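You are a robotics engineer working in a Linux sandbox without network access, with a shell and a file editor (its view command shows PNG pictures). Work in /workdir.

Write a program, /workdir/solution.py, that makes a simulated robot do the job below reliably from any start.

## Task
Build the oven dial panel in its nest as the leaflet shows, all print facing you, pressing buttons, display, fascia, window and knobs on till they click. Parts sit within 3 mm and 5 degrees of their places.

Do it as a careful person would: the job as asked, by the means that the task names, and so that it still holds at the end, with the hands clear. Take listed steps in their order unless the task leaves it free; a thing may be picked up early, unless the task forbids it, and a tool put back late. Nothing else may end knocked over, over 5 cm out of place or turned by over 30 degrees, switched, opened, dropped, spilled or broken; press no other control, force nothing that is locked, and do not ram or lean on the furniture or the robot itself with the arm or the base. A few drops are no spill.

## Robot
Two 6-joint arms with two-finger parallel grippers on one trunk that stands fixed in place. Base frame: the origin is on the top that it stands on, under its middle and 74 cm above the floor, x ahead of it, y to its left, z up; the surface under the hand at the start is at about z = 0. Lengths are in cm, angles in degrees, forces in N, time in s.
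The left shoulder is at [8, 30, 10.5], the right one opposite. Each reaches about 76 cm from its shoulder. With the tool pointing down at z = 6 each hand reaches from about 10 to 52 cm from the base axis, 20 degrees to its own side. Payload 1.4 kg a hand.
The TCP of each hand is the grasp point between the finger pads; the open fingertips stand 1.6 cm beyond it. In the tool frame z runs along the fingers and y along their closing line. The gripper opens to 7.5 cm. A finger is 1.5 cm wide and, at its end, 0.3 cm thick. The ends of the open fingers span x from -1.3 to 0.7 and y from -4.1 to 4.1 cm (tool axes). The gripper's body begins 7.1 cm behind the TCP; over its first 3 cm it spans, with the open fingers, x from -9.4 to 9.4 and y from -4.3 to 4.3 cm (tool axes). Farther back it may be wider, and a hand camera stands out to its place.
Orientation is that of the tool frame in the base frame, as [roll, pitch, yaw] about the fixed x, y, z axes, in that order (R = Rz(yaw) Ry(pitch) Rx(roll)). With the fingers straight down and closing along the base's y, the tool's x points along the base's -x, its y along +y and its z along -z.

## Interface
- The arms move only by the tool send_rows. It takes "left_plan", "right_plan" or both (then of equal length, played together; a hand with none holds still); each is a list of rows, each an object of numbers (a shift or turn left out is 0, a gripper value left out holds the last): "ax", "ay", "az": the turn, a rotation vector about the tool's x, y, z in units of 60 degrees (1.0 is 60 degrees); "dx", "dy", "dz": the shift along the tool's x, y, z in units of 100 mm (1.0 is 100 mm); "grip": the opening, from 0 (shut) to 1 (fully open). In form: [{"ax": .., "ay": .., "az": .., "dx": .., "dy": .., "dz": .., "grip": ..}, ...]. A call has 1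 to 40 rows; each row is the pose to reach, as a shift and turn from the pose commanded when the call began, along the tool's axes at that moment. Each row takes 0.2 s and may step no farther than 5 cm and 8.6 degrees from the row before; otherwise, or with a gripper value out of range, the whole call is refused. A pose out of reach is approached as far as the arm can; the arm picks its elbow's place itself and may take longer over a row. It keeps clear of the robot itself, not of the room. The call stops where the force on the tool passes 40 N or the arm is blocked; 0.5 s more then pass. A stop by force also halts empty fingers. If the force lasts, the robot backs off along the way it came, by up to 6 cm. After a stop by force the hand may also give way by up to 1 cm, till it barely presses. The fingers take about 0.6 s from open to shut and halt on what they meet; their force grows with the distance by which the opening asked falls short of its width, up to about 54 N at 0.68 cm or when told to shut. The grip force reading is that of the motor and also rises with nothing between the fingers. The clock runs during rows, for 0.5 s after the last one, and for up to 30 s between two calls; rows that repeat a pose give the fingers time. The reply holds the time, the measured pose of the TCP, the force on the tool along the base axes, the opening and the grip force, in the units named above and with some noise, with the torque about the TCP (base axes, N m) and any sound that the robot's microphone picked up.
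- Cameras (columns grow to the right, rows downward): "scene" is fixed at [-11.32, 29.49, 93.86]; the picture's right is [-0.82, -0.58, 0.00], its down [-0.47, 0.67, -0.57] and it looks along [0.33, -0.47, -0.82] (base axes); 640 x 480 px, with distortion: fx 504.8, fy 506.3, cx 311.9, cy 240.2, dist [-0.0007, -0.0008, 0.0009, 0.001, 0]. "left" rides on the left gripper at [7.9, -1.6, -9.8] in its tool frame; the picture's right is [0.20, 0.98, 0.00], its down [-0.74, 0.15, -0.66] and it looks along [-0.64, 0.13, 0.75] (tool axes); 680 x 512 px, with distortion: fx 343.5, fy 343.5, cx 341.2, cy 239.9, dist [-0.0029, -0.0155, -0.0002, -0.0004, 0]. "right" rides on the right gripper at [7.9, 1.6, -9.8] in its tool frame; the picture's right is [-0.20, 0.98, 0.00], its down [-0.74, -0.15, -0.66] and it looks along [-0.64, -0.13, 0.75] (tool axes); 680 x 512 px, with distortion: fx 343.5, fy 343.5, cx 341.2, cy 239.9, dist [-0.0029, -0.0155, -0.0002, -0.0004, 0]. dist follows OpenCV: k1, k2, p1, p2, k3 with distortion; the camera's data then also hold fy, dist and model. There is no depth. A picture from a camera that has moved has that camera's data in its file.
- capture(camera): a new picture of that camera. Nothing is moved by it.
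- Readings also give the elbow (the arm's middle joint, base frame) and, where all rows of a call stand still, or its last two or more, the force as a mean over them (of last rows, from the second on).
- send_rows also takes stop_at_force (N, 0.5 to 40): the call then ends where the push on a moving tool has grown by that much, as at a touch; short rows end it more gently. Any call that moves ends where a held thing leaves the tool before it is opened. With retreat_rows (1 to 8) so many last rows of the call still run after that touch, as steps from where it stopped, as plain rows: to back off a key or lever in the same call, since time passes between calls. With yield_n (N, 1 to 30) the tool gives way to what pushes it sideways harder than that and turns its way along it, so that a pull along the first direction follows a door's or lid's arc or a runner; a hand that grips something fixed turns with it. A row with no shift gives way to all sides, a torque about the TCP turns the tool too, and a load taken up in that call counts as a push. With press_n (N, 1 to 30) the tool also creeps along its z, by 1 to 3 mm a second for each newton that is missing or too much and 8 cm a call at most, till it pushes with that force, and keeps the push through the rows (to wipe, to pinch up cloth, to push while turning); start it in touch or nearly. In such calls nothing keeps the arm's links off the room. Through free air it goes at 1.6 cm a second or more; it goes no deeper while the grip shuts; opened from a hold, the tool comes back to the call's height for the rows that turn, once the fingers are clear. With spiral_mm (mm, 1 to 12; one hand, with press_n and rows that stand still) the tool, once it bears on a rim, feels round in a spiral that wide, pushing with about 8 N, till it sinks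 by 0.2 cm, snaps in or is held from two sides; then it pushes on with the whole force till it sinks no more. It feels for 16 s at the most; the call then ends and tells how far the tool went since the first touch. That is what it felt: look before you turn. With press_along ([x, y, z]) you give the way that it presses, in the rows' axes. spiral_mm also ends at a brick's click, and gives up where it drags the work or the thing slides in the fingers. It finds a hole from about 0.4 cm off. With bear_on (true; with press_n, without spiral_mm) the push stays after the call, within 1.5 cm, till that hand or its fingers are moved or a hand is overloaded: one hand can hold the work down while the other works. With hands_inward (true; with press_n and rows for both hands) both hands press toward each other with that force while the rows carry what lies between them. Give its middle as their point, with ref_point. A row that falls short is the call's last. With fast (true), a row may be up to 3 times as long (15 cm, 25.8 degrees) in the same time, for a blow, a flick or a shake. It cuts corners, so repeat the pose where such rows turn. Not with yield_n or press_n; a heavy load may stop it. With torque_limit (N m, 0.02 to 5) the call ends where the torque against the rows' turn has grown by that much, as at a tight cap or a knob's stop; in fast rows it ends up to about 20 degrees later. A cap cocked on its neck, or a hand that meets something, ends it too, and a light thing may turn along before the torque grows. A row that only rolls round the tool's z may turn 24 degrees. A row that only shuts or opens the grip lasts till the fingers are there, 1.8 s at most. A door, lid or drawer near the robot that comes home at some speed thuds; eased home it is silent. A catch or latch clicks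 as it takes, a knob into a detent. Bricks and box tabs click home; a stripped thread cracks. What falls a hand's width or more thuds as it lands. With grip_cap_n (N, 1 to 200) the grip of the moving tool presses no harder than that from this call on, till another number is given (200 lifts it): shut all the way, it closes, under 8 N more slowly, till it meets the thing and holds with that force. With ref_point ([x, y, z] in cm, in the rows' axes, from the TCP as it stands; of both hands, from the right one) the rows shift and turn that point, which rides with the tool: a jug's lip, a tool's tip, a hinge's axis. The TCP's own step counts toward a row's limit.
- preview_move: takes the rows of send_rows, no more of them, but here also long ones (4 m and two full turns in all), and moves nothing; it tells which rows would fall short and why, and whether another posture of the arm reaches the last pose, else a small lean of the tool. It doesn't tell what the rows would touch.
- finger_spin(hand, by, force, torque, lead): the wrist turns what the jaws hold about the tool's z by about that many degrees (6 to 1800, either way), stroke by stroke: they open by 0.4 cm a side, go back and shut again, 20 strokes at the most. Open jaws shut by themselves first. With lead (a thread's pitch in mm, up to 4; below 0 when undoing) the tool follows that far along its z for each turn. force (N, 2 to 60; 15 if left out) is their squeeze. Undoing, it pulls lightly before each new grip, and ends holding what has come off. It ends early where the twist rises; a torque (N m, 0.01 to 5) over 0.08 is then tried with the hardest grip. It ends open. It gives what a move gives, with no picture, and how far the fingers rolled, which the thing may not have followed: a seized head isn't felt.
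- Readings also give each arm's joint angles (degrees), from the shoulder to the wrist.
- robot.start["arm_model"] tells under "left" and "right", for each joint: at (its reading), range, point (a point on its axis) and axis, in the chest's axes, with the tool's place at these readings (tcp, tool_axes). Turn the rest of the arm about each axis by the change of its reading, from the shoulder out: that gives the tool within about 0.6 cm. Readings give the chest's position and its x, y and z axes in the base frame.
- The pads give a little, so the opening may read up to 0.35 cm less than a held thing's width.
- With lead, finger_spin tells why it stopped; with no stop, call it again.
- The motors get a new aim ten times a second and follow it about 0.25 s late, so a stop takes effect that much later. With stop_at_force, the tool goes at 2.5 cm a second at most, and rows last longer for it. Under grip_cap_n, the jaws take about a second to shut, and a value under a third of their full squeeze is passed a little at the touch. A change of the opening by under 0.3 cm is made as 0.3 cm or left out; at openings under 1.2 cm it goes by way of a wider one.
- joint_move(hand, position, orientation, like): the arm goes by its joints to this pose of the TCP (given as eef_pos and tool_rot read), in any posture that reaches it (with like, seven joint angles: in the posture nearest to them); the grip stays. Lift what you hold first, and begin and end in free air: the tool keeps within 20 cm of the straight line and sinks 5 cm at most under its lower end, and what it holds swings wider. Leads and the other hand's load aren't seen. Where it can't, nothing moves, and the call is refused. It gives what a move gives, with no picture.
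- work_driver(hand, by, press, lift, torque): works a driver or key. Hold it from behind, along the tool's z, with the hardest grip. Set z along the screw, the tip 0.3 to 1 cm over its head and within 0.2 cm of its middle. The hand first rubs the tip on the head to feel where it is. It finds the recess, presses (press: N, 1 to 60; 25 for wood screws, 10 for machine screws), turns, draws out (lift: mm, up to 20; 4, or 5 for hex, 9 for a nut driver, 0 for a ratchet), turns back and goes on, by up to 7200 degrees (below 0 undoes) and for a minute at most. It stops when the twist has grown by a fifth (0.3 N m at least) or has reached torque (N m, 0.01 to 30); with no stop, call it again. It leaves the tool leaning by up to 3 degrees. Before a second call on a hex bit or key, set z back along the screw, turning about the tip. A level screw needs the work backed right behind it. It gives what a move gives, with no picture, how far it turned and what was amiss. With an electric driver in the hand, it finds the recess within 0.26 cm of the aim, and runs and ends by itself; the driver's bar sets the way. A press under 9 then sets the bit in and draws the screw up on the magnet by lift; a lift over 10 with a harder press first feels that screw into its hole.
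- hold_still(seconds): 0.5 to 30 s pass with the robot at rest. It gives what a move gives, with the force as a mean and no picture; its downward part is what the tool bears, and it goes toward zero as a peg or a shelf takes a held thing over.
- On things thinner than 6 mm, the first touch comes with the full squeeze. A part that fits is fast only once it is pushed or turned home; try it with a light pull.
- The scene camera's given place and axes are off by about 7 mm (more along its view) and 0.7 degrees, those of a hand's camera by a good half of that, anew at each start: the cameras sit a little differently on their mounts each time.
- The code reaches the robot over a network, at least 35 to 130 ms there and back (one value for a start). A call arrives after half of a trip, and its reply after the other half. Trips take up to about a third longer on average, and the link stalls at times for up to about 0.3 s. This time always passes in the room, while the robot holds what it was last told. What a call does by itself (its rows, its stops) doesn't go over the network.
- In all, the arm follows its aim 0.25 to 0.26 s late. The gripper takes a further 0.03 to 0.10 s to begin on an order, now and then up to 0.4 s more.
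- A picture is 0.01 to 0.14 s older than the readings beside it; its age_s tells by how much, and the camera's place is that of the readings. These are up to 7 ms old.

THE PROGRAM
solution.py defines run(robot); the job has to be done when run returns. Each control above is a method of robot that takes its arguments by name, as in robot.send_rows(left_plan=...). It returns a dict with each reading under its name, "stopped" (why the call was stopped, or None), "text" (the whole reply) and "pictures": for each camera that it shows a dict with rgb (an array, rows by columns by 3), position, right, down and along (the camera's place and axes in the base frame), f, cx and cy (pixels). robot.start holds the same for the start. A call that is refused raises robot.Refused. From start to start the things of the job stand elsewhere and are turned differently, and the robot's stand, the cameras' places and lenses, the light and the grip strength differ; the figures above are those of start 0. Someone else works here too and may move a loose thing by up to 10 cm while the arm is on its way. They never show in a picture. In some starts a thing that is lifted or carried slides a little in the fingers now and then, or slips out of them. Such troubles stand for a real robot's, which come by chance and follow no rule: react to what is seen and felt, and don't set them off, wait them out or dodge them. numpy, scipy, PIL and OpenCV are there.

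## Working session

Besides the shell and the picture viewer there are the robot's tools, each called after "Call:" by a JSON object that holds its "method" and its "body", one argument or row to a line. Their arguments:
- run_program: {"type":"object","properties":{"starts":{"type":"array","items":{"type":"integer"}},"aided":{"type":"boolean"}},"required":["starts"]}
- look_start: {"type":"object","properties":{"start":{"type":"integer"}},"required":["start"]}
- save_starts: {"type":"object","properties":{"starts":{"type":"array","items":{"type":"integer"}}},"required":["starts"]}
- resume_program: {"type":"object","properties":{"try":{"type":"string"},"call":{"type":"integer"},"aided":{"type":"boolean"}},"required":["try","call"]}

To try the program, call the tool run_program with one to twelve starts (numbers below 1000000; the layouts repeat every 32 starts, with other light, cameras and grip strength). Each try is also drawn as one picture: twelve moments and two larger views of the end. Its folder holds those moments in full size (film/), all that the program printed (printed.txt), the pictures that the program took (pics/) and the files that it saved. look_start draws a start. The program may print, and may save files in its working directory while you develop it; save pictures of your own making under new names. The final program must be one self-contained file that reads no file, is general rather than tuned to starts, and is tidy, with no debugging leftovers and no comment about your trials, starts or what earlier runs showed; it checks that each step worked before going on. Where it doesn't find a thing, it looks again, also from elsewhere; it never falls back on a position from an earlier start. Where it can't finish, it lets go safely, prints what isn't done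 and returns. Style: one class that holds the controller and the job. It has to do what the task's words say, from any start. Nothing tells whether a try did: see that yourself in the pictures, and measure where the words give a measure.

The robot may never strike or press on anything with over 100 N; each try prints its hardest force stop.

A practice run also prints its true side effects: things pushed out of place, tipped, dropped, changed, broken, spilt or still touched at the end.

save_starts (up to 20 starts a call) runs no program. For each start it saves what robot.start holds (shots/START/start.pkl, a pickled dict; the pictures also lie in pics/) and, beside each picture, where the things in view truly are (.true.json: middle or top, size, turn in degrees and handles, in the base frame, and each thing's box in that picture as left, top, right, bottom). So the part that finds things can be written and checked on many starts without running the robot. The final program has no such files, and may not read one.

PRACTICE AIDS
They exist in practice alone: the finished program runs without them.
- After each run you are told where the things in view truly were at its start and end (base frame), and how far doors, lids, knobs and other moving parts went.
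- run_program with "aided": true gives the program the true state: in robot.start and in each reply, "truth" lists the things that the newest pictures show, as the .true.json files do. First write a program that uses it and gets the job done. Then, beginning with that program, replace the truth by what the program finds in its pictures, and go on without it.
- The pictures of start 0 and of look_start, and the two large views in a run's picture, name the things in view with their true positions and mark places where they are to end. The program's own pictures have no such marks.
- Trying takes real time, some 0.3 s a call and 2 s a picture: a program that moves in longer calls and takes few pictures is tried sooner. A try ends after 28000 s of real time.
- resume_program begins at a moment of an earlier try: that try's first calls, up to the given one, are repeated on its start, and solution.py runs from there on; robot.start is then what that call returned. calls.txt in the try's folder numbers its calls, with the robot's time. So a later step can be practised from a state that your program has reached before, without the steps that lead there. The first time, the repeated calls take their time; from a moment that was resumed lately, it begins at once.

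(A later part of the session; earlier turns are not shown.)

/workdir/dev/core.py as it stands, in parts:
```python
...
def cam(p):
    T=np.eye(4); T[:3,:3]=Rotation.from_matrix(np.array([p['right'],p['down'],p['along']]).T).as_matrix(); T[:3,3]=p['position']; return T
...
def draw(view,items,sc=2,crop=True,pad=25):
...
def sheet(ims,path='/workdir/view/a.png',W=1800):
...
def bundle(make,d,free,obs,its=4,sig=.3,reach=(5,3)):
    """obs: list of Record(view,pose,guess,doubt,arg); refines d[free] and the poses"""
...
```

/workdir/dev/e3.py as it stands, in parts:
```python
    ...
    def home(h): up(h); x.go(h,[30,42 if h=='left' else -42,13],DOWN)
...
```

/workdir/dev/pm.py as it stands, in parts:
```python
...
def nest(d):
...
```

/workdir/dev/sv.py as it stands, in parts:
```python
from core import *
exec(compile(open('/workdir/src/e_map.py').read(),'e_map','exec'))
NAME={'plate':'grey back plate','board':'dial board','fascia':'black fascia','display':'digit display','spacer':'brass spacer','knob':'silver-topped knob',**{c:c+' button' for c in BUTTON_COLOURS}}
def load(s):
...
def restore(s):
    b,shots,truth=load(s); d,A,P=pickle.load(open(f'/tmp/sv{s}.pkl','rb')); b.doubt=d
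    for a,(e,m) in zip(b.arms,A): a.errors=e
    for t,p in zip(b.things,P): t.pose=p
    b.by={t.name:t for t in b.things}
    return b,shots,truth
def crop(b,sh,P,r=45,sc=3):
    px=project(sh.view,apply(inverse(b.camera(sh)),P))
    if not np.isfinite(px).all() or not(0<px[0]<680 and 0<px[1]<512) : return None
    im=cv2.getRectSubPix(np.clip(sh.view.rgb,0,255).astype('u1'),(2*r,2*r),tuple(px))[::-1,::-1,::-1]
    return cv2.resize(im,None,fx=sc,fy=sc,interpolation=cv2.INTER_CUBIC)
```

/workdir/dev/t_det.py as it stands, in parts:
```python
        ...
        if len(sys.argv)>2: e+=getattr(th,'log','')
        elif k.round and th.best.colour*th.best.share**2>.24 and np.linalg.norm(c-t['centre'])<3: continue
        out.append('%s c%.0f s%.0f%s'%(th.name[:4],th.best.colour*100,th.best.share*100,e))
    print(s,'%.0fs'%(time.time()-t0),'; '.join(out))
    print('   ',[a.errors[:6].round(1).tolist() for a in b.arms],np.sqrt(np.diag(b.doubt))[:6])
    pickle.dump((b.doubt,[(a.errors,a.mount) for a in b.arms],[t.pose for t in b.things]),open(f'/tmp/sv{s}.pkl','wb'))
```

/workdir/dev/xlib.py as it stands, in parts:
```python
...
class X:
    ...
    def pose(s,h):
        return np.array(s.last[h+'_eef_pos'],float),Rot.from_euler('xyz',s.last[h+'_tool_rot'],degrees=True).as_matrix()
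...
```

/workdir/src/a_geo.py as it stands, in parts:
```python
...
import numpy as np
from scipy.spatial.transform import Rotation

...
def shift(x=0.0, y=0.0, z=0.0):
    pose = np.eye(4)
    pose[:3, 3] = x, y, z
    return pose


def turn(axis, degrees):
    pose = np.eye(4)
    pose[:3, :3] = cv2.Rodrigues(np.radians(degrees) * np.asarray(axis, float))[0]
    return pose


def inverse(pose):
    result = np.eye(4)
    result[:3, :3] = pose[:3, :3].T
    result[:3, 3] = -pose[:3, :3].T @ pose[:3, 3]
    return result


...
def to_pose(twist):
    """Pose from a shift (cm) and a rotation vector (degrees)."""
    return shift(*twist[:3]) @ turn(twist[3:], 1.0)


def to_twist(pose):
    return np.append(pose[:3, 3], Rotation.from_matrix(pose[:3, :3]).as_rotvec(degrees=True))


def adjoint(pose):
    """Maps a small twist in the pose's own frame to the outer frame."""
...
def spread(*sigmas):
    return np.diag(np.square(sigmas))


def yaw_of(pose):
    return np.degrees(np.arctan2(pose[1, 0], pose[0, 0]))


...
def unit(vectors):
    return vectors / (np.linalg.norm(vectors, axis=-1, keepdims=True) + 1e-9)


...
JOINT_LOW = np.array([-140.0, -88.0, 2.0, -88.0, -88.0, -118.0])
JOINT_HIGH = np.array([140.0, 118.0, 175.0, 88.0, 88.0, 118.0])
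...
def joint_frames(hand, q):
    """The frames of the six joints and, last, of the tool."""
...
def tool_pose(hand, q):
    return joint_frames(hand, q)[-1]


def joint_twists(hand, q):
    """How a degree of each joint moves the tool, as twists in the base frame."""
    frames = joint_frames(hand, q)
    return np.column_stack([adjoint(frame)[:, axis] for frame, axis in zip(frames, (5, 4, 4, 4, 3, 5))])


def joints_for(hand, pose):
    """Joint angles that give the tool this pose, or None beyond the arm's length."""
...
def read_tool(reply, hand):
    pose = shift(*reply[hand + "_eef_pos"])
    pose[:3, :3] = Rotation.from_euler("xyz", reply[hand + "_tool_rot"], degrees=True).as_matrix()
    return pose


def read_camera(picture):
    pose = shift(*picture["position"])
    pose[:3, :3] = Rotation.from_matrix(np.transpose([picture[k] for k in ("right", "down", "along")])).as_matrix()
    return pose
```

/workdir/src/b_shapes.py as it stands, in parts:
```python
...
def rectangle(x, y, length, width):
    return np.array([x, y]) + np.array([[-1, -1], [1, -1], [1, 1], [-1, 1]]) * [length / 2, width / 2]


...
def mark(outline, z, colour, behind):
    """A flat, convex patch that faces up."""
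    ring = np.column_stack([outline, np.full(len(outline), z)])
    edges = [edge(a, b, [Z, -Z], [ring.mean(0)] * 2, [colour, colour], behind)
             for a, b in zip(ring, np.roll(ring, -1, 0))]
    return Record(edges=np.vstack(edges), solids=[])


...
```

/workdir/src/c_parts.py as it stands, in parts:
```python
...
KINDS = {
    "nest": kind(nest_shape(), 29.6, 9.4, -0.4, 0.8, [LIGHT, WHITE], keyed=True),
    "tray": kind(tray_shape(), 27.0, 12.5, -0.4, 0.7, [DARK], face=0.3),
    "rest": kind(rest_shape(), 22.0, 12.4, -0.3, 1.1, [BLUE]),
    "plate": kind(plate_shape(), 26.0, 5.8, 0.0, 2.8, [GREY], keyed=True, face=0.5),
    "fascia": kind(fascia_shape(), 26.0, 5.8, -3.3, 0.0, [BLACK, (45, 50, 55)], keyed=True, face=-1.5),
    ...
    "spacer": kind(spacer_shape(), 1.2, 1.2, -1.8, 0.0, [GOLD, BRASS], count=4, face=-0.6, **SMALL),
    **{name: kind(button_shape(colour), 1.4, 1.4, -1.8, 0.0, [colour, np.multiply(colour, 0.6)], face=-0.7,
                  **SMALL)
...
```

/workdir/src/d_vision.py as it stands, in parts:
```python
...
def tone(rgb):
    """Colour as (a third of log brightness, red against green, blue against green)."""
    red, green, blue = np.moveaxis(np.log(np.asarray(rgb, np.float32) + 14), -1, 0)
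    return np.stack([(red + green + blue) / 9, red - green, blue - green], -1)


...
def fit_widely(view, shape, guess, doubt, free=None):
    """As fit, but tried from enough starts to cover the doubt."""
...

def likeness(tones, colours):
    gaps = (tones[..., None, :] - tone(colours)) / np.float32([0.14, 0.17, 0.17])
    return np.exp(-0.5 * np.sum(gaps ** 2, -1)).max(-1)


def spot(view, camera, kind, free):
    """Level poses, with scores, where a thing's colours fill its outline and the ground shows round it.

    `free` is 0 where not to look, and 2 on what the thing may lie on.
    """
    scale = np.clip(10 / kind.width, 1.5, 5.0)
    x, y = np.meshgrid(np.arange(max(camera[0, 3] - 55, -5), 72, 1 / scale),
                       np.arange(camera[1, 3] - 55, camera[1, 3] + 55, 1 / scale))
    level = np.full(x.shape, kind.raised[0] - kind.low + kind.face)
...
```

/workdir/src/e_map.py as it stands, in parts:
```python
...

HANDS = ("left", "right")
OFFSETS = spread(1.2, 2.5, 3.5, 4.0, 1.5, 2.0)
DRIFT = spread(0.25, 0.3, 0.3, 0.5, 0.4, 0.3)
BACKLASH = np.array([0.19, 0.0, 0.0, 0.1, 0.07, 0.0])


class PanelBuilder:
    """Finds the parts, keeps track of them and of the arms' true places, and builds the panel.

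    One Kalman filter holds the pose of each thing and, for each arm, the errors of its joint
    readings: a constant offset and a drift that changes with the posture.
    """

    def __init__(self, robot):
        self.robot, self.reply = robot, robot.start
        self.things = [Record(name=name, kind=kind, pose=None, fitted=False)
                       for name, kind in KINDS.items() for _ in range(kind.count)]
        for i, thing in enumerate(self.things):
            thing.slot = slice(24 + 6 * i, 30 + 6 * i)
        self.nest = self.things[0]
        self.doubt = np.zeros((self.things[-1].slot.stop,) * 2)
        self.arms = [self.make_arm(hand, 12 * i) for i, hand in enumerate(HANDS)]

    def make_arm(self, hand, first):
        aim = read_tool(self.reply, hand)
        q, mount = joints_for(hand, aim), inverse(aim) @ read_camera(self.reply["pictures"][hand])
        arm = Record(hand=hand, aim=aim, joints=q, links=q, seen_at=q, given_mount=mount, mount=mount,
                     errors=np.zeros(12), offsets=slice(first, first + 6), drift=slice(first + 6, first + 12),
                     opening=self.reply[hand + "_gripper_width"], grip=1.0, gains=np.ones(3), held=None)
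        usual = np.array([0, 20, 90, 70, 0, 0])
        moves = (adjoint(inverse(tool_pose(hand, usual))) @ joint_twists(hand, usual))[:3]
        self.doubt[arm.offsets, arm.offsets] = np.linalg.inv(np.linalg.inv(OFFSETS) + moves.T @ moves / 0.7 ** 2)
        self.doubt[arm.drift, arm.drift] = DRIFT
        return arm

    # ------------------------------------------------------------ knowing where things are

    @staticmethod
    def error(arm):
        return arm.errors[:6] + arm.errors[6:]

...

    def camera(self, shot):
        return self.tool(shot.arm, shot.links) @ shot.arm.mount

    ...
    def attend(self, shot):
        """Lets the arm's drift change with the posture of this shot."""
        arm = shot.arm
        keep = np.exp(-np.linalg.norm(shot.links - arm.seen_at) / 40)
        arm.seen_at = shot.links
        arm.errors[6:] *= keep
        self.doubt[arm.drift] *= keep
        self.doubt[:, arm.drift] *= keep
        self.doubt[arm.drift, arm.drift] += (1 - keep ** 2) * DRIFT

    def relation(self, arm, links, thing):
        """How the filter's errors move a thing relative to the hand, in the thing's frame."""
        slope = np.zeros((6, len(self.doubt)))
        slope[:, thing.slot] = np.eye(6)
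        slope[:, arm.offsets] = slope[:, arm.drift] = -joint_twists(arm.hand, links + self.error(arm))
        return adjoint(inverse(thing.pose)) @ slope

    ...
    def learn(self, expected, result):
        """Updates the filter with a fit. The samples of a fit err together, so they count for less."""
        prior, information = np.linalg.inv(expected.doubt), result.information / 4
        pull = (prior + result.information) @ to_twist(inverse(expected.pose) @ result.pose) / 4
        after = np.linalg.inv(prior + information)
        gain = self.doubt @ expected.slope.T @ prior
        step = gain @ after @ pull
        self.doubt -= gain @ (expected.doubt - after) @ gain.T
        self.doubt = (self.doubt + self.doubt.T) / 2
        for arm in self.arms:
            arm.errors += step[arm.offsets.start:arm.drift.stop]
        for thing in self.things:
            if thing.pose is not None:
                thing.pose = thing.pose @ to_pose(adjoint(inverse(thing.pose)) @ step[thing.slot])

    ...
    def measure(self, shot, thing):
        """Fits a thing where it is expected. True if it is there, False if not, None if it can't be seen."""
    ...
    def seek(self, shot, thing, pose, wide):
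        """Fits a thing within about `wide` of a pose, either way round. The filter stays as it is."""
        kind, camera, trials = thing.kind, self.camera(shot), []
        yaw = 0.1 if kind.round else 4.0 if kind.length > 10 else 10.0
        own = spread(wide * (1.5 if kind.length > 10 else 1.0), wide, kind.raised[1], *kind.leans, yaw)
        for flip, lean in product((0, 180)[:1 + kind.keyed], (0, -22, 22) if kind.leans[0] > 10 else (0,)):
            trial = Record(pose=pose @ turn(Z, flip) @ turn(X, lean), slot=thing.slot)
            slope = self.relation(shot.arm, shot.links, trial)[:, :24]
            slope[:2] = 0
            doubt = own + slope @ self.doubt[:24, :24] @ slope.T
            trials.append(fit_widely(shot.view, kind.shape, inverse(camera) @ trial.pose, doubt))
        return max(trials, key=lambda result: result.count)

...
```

```bash
cd /workdir/dev && cat > t_a.py <<'E'
from sv import *
from scipy.optimize import least_squares
for s in map(int,sys.argv[1].split(',')):
    b,shots,truth=restore(s); obs=[]; T=[t for t in b.things if t.pose is not None and t.name not in('white','display','knob','spacer')]
    for j,sh in enumerate(shots):
        b.attend(sh)
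        for i,t in enumerate(T):
            if b.measure(sh,t) and t.result.share>.6:
                w,V=np.linalg.eigh(t.result.information/4); w=np.maximum(w,0); obs.append((j,i,t.result.pose,(V*np.sqrt(w)).T))
    def res(x):
        off=x[:12].reshape(2,6); dr=x[12:72].reshape(10,6); d=x[72:78].reshape(2,3); P=[t.pose@to_pose(v) for t,v in zip(T,x[78:].reshape(-1,6))]
        C=[inverse(shift(*d[int(sh.arm.hand=='right')])@tool_pose(sh.arm.hand,sh.links+off[int(sh.arm.hand=='right')]+e)@sh.arm.mount) for sh,e in zip(shots,dr)]
        r=[(off/np.sqrt(np.diag(OFFSETS))).ravel(),(dr/np.sqrt(np.diag(DRIFT))).ravel(),(d/[3,3,float(sys.argv[2])]).ravel()]
        r+=[W@to_twist(inverse(Zp)@C[j]@P[i]) for j,i,Zp,W in obs]
        for t,p in zip(T,P):
            k=t.kind; r.append([(p[2,3]-k.raised[0]+k.low)/k.raised[1],p[2,1]*57/k.leans[0],p[2,0]*57/k.leans[1]])
            tt=[u for u in truth if u['name']==NAME.get(t.name)]
            if tt and t.name!='board': r.append((p[:2,3]-tt[0]['centre'][:2])/.05)
            if tt and not k.round: r.append([((yaw_of(p)-tt[0]['yaw']+180)%360-180)/.3])
            if k.round: r.append([(yaw_of(p)-yaw_of(t.pose))/5])
        return np.concatenate(r)
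    o=least_squares(res,np.zeros(78+6*len(T)),max_nfev=6); x=o.x
    for i,a in enumerate(b.arms):
        off=x[6*i:6*i+6]; d=x[72+3*i:75+3*i]
        print(s,len(obs),round(2*o.cost),a.hand,off.round(1),'d',d.round(1),'offset effect at start',(tool_pose(a.hand,a.joints+off)-tool_pose(a.hand,a.joints))[:3,3].round(1),'az',a.joints[0].round())
E
(python t_a.py 2,7,11,14 3 & python t_a.py 16,24,26,29 3 > /tmp/o2; wait; cat /tmp/o2)
```

```text
2 44 166 left [-0.1 -0.4 -0.3 -1.  -0.3 -1.9] d [-0.4 -0.1 -0.5] offset effect at start [ 0.5 -0.   0.2] az -1.0
2 44 166 right [-0.5  0.6  0.1 -0.3  0.4 -1.4] d [-0.2  0.3  0.3] offset effect at start [ 0.1 -0.1 -0.4] az 0.0
7 38 130 left [-0.2 -0.3  0.4  0.9 -1.2  0.1] d [ 0.3  0.2 -0.5] offset effect at start [-0.6 -0.5  0.1] az -1.0
7 38 130 right [ 0.7  0.2 -0.3 -1.  -0.6  0.3] d [-0.7 -0.2 -0.2] offset effect at start [ 0.5  0.2 -0.1] az 0.0
11 31 190 left [-1.  -0.7  2.6  5.5  2.4  1.8] d [ 2.7 -0.3 -0.3] offset effect at start [-3.4  0.   0.1] az -0.0
11 31 190 right [ 0.4  0.7 -0.7 -2.1 -0.4  1.6] d [-0.7  0.2  0. ] offset effect at start [ 1.2  0.  -0.3] az 0.0
14 40 142 left [ 0.2  0.1 -1.2 -2.6 -0.6  1.9] d [-1.8  0.1 -0.4] offset effect at start [ 1.6 -0.2  0.2] az -1.0
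14 40 142 right [-0.  -0.3  0.3  2.3  2.2  0.5] d [ 1.1 -0.4 -0.6] offset effect at start [-1.2  0.4  0.3] az 12.0
16 42 159 left [-0.2 -0.8  0.5  1.1 -0.4  0.1] d [ 0.5  0.1 -0.5] offset effect at start [-0.7 -0.2  0.4] az -1.0
16 42 159 right [ 0.7 -0.6  1.4  3.2 -0.8 -0. ] d [ 1.7  0.2 -0.1] offset effect at start [-1.9  0.2  0.1] az 0.0
24 46 209 left [-0.5  0.1  1.   0.9 -0.3  0.2] d [0.6 0.2 0. ] offset effect at start [-0.8 -0.4 -0.3] az -0.0
24 46 209 right [-0.2 -0.7  0.5 -1.2  0.7  2.1] d [-0.5  0.3 -0.3] offset effect at start [ 0.2 -0.3  0. ] az -59.0
26 39 197 left [-0.9  0.9  0.9  0.9  2.5 -4.8] d [ 0.5 -0.3  0.3] offset effect at start [-0.6  0.6 -0.7] az -0.0
26 39 197 right [ 0.2 -0.1 -0.7 -3.1  0.1 -2.2] d [-1.5  0.  -0.3] offset effect at start [ 0.9 -1.1  0.2] az -59.0
29 39 198 left [-1.2  0.5  1.4  1.3 -1.3 -3.4] d [1.1 0.5 0.3] offset effect at start [-1.1 -0.8 -0.6] az -1.0
29 39 198 right [-0.2 -0.5  0.6  1.4  1.3 -0.5] d [ 0.5 -0.2 -0.4] offset effect at start [-0.8  0.3  0.2] az 1.0
```

```bash
cd /workdir
python - <<'E'
s=open('src/e_map.py').read()
a=s.index('HANDS ='); b=s.index('    def camera(')
s=s[:a]+'''HANDS = ("left", "right")
HOME = np.array([0.0, 25.0, 75.0, 80.0, 0.0, 0.0])
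OFFSETS = spread(0.8, 0.8, 1.4, 2.8, 1.6, 2.5)
DRIFT = spread(0.2, 0.3, 0.3, 0.5, 0.35, 0.3)
BACKLASH = np.array([0.19, 0.0, 0.0, 0.1, 0.07, 0.0])


class PanelBuilder:
    """Finds the parts, keeps track of them and of the arms' true places, and builds the panel.

    One Kalman filter holds the pose of each thing and the errors of each arm's readings: offsets of
    the joints, a drift of them that changes with the posture, and a shift of the whole arm.
    """

    def __init__(self, robot):
        self.robot, self.reply = robot, robot.start
        self.things = [Record(name=name, kind=kind, pose=None, fitted=False)
                       for name, kind in KINDS.items() for _ in range(kind.count)]
        for i, thing in enumerate(self.things):
            thing.slot = slice(30 + 6 * i, 36 + 6 * i)
        self.nest = self.things[0]
        self.doubt = np.zeros((self.things[-1].slot.stop,) * 2)
        self.arms = [self.make_arm(hand, 15 * i) for i, hand in enumerate(HANDS)]

    def make_arm(self, hand, first):
        aim = read_tool(self.reply, hand)
        q, mount = joints_for(hand, aim), inverse(aim) @ read_camera(self.reply["pictures"][hand])
        arm = Record(hand=hand, aim=aim, joints=q, links=q, seen_at=q, given_mount=mount, mount=mount,
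                     errors=np.zeros(15), slot=slice(first, first + 15), drift=slice(first + 6, first + 12),
                     opening=self.reply[hand + "_gripper_width"], grip=1.0, gains=np.ones(3), held=None)
        # The errors nearly cancel at the tool's home.
        mix = np.eye(15)
        mix[12:, :6] = -(adjoint(shift(*-tool_pose(hand, HOME)[:3, 3])) @ joint_twists(hand, HOME))[:3]
        self.doubt[arm.slot, arm.slot] = mix @ block_diag(OFFSETS, DRIFT, spread(0.4, 0.4, 0.4)) @ mix.T
        return arm

    # ------------------------------------------------------------ knowing where things are

    @staticmethod
    def frames(arm, links):
        """The true frames of the joints and the tool at these readings."""
        base = shift(*arm.errors[12:])
        return [base @ frame for frame in joint_frames(arm.hand, links + arm.errors[:6] + arm.errors[6:12])]

    def tool(self, arm, links=None):
        return self.frames(arm, arm.links if links is None else links)[-1]

    @staticmethod
    def links_for(arm, pose):
        """The readings at which the tool truly has this pose, or None if it is out of reach."""
        q = joints_for(arm.hand, shift(*-arm.errors[12:]) @ pose)
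        q = None if q is None else q - arm.errors[:6] - arm.errors[6:12]
        return q if q is not None and np.all((q > JOINT_LOW + 2) & (q < JOINT_HIGH - 2)) else None

'''+s[b:]
s=s.replace("arm.errors[6:] *= keep","arm.errors[6:12] *= keep")
s=s.replace("        slope[:, arm.offsets] = slope[:, arm.drift] = -joint_twists(arm.hand, links + self.error(arm))\n","        twists = joint_twists(self.frames(arm, links))\n        slope[:, arm.slot] = -np.hstack([twists, twists, np.eye(6, 3)])\n")
s=s.replace("@ joint_twists(hand, HOME))[:3]","@ joint_twists(joint_frames(hand, HOME)))[:3]")
s=s.replace("step[arm.offsets.start:arm.drift.stop]","step[arm.slot]").replace("[:, :24]","[:, :30]").replace("[:24, :24]","[:30, :30]")
open('src/e_map.py','w').write(s)
s=open('src/a_geo.py').read()
s=s.replace('''def joint_twists(hand, q):
    """How a degree of each joint moves the tool, as twists in the base frame."""
    frames = joint_frames(hand, q)
''','''def joint_twists(frames):
    """How a degree of each joint moves the tool, as twists in the base frame."""
''').replace("from scipy.spatial","from scipy.linalg import block_diag\nfrom scipy.spatial")
open('src/a_geo.py','w').write(s)
s=open('src/c_parts.py').read()
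s=s.replace("[colour, np.multiply(colour, 0.6)]","[colour, np.multiply(colour, 0.8 if colour is WHITE else 0.55)]")
open('src/c_parts.py','w').write(s)
s=open('dev/t_det.py').read()
s=s.replace("    print('   ',","    if 0: print('   ',").replace("np.linalg.norm(c-t['centre'])<3","np.linalg.norm(c-t['centre'])<1")
open('dev/t_det.py','w').write(s)
E
cd dev; (python t_det.py 2,7,11,14 & python t_det.py 16,24,26,29 > /tmp/o2; wait; cat /tmp/o2)
cat > t_a.py <<'E'
from sv import *
ims=[]
for s,name in ((2,'display'),(11,'display'),(14,'knob'),(29,'yellow'),(11,'orange'),(7,'white')):
    b,shots,truth=restore(s); t=[t for t in truth if t['name']==NAME[name]][-1]
    for sh in shots:
        im=crop(b,sh,np.array(t['centre']),42,2.5)
        if im is not None and im.mean()>40: ims.append(cv2.putText(im,f'{s} {sh.i}',(3,15),0,.5,(0,255,255)))
sheet(ims,W=1700)
E
python t_a.py
```

```text
2 31s nest c76 s88 (28.4 24.5 0.4 -90); tray c73 s89 (24.0 -9.4 0.4 111); rest c72 s80 (36.2 55.0 0.3 89); plat c80 s69 e(-0.1 0.0 -0.0) y1 t0/0; fasc c70 s78 e(0.1 -0.0 -0.1) y-0 t0/0; boar c50 s76 e(-0.2 0.2 -0.3) y-1 t4/5; wind c70 s90 (39.8 50.2 1.7 88); display MISSING c0.74 s0.32; knob c65 s60 e(-0.0 -0.1 -0.1)
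7 41s nest c63 s76 (28.5 14.4 0.4 90); tray c57 s78 (22.7 -20.1 0.4 90); rest c60 s87 (39.9 45.3 0.3 89); plat c72 s49 e(0.1 -0.2 -0.0) y-0 t0/0; fasc c52 s78 e(0.1 0.0 -0.1) y-0 t0/0; boar c54 s68 e(-0.0 -0.0 -0.2) y-0 t3/4; wind c78 s84 (43.6 40.7 1.7 89); disp c76 s66 e(0.0 -0.2 -0.5) y-0 t3/4
11 37s nest c58 s87 (28.7 24.9 0.4 -90); tray c68 s85 (19.9 -5.9 0.4 60); rest c75 s83 (33.0 52.8 0.3 86); plat c86 s56 e(0.4 0.3 0.0) y-0 t0/0; fasc c59 s77 e(0.3 -0.0 -0.1) y-0 t0/0; boar c44 s74 e(0.3 0.2 -0.4) y-1 t1/0; wind c76 s94 (36.5 48.0 1.6 86); disp c67 s65 e(0.3 0.2 -0.1) y-1 t35/35; spac c67 s59 e(0.1 0.1 -0.1); orange MISSING c0.25 s0.75; gree c36 s73 e(0.1 0.2 -0.1)
14 30s nest c79 s87 (28.7 -25.6 0.4 -90); tray c61 s85 (25.4 -56.8 0.4 92); rest c81 s90 (40.7 8.3 0.3 86); plat c73 s62 e(0.0 -0.1 -0.0) y0 t0/0; fasc c53 s76 e(0.4 -0.3 -0.1) y-0 t0/0; boar c59 s79 e(0.2 -0.1 0.1) y0 t5/5; wind c82 s87 (44.3 3.7 1.9 86); disp c85 s75 e(0.1 -0.2 -0.0) y0 t23/20; knob MISSING c0.61 s0.28; knob MISSING c0.61 s0.28; spac c55 s60 e(0.2 -0.1 -0.1)
16 37s nest c74 s88 (28.5 24.5 0.4 -90); tray c63 s88 (20.4 -4.9 0.4 119); rest c65 s88 (39.6 54.6 0.3 90); plat c83 s64 e(0.2 0.1 -0.0) y-0 t0/0; fasc c72 s74 e(0.2 0.1 -0.1) y-0 t0/0; boar c52 s79 e(0.0 0.1 -0.2) y-0 t1/0; wind c63 s88 (43.4 50.0 1.7 90); disp c83 s75 e(0.2 -0.1 -0.5) y-2 t8/9; whit c71 s57 e(-0.1 0.2 -0.1)
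24 35s nest c74 s87 (28.5 -5.4 0.4 -90); tray c70 s91 (24.3 -40.7 0.4 99); rest c49 s65 (34.8 30.4 0.3 94); plat c60 s73 e(-0.2 0.1 -0.0) y-0 t0/0; fasc c76 s68 e(0.2 0.0 -0.1) y1 t0/0; boar c54 s74 e(-0.1 0.1 -0.4) y-0 t1/0; wind c74 s98 (38.8 26.4 1.7 94); disp c77 s64 e(-0.1 -0.1 -0.1) y0 t22/20; knob c69 s58 e(0.0 0.1 -0.1)
26 34s nest c77 s83 (28.5 -16.0 0.4 -90); tray c67 s85 (23.9 -47.1 0.4 81); rest c61 s84 (38.6 14.8 0.3 91); plat c66 s65 e(-0.0 0.2 0.0) y0 t0/0; fasc c40 s81 e(0.4 -0.2 -0.1) y0 t0/0; boar c61 s74 e(-0.1 0.2 -0.2) y0 t14/14; wind c77 s92 (42.5 10.2 1.7 91); disp c77 s71 e(0.0 0.2 -0.5) y1 t12/6; knob c61 s56 e(-0.1 -0.1 -0.1); knob c61 s55 e(-0.0 -0.2 -0.1)
29 35s nest c71 s77 (28.7 -25.3 0.4 -90); tray c76 s75 (20.2 -60.5 0.4 62); rest c78 s86 (38.6 6.2 0.3 95); plat c60 s81 e(-0.1 -0.2 -0.0) y0 t0/0; fasc c60 s79 e(0.6 0.2 -0.1) y1 t0/0; boar c61 s80 e(-0.0 0.0 -0.3) y0 t4/4; wind c75 s92 (42.8 2.3 1.8 95); disp c85 s71 e(-0.0 0.2 -0.3) y0 t2/7; spac c63 s61 e(0.1 0.0 -0.1); spac c65 s53 e(0.1 0.1 -0.1); red c40 s67 e(0.0 0.0 -0.1); yellow MISSING c0.28 s0.60
```

View /workdir/view/a.png

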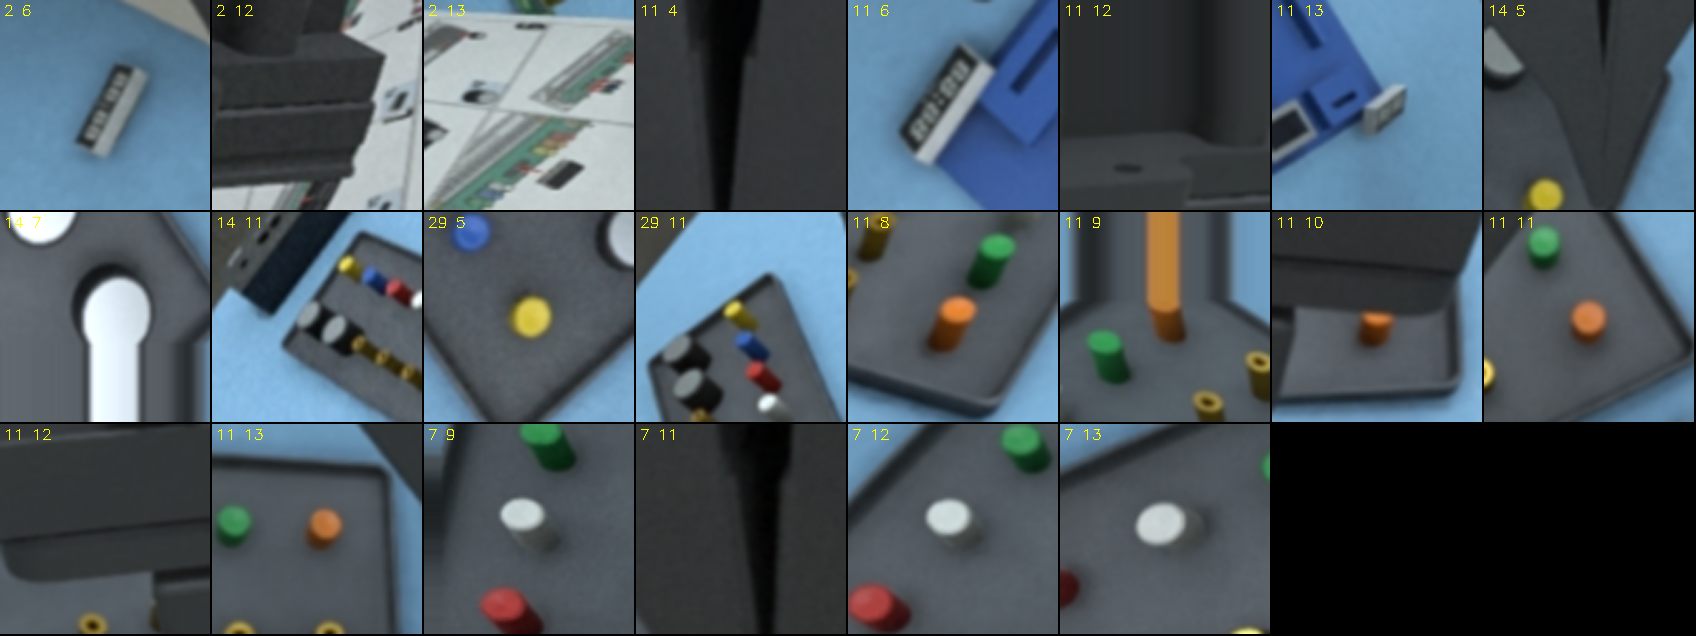

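```bash
cd /workdir && python - <<'E'
s=open('src/d_vision.py').read()
a=s.index('def likeness('); b=s.index('def spot(')
s=s[:a]+'''def likeness(tones, colours):
    """How near tones come to one of the colours; hue counts more than saturation."""
    best = 0.0
    for light, *chroma in tone(colours):
        (red, blue), strength = unit(np.add(chroma, 1e-4)), np.hypot(*chroma)
        scales = [[1 / 0.15, 0, 0], np.divide([0, red, blue], 0.16 + 0.17 * strength), np.divide([0, -blue, red], 0.16)]
        gaps = (tones - np.float32([light, *chroma])) @ np.float32(scales).T
        best = np.maximum(best, np.exp(-0.5 * np.sum(gaps ** 2, -1)))
    return best


'''+s[b:]
open('src/d_vision.py','w').write(s)
E
cd dev; cat > t_a.py <<'E'
from sv import *
def leaf(d): return mark(rectangle(0,0,d['L'],d['W']),0,(185,188,180),ANY)
obs=[]; ims=[]
for s in (2,7,11,14,16,24,26,29):
    b,shots,truth=restore(s); N=shift(*b.nest.pose[:3,3])@turn(Z,-90); W=N@shift(0,32,12.9)@turn(X,65); S=leaf(dict(L=40,W=28.5)); best=None
    for sh in shots:
        g=inverse(b.camera(sh))@W; D=spread(3,1.5,2,3,4,1); f=fit_widely(sh.view,S,g,D)
        if best is None or f.count>best.count: best=f; best.sh=sh; best.g=g
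    obs.append(Record(view=best.sh.view,guess=best.g,doubt=D,pose=best.pose,C=inverse(N)@b.camera(best.sh)))
d=bundle(leaf,dict(L=40,W=28.5),['L','W'],obs,8,sig=2,reach=(16,8,4))
for o in obs: print(to_twist(o.C@o.pose),round(o.r.share,2))
sheet([draw(o.view,[(leaf(d),o.pose)],.66,crop=False) for o in obs],W=1900)
E
python t_a.py
```

```text
dict(L=37.291,W=27.964)
sd>.02: {'L': 0.64, 'W': 0.48}
share 0.65 [0.9  0.62 0.67 0.56 0.57 0.72 0.46 0.71]
[-4.48 28.79 12.06 60.27 -4.54 -1.64] 0.9
[ 5.3  30.67 10.18 60.06 -2.62  1.21] 0.62
[-0.21 33.12 11.67 59.92  0.52  2.16] 0.67
[ 5.5  31.25 17.69 64.18 -5.42 -3.51] 0.56
[ -3.61  28.76  13.44  54.98 -10.18  -5.87] 0.57
[ 3.57 38.15 10.08 60.45 -1.95 -2.47] 0.72
[-5.69 29.94 15.22 59.97  3.24  1.04] 0.46
[-0.42 30.15 12.91 60.03  3.08  4.25] 0.71
```

View /workdir/view/a.png

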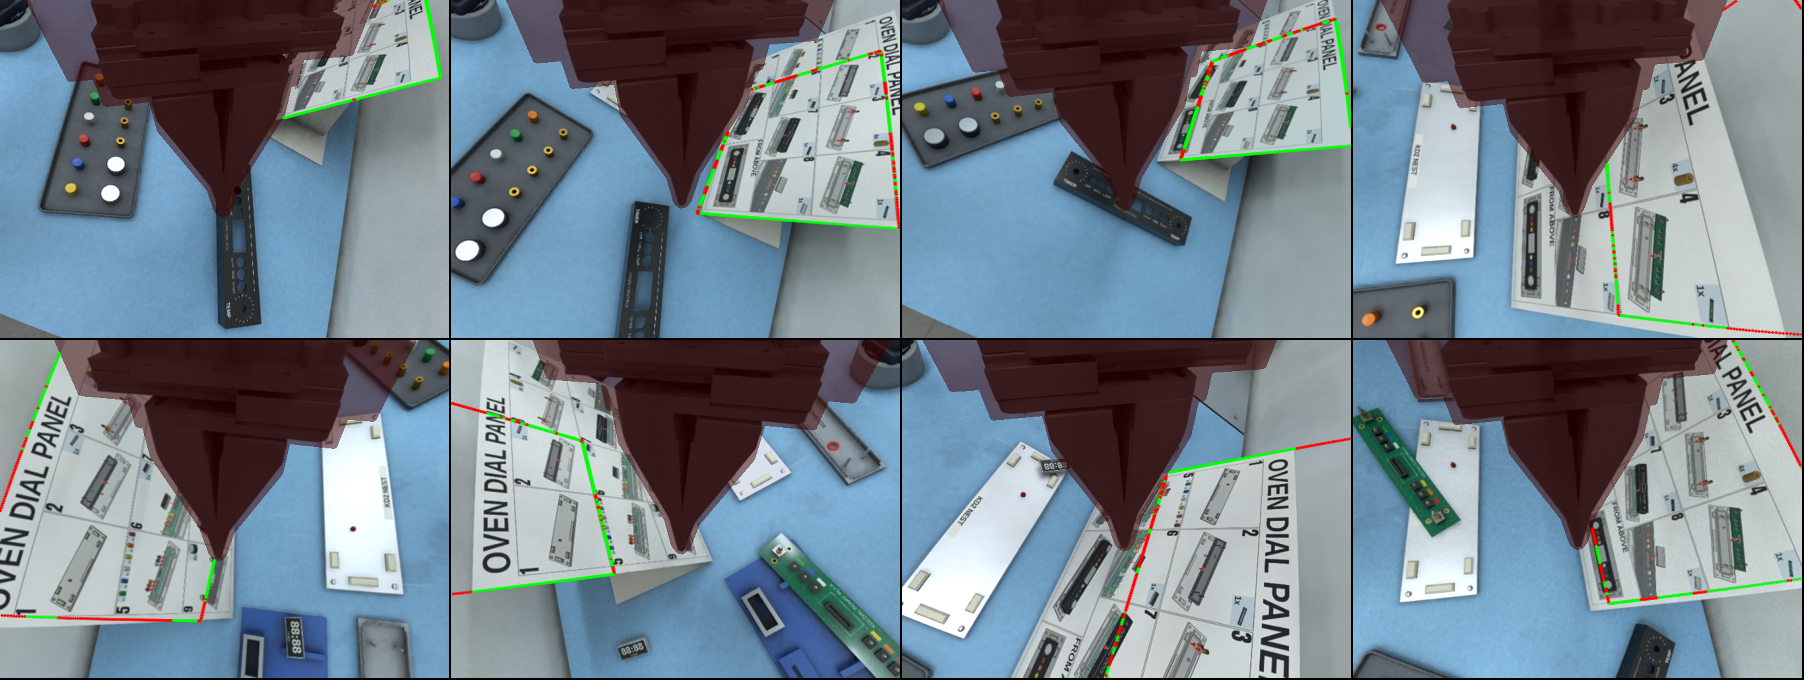

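```bash
cd /workdir/dev; cat > t_a.py <<'E'
from sv import *
st=pickle.load(open('../shots/0/start.pkl','rb')); p=st['pictures']['scene']; C=cam(p)
for (u,v),z in (((52,155),26.6),((220,53),26.6),((268,178),0),((143,278),0)):
    r=C[:3,:3]@[(u-p['cx'])/p['f'],(v-p['cy'])/p['fy'],1]; print(C[:3,3]+r*(z-C[2,3])/r[2])
ims=[]
for s in (0,2,7,14,24,29):
    p=pickle.load(open(f'../shots/{s}/start.pkl','rb'))['pictures']['scene']; ims.append(p['rgb'][:400,:,::-1])
sheet(ims,W=1950)
E
python t_a.py; grep -ih leaflet ../runs/010*/*.txt ../runs/009*/*.txt | head; ls ../runs/010_start2
```

```text
[65.54  3.37 26.6 ]
[ 60.57 -37.58  26.6 ]
[ 45.9  -32.73   0.  ]
[50.25  5.29  0.  ]
calls.txt
film
film.png
log.pkl
pics
printed.txt
solution.py
```

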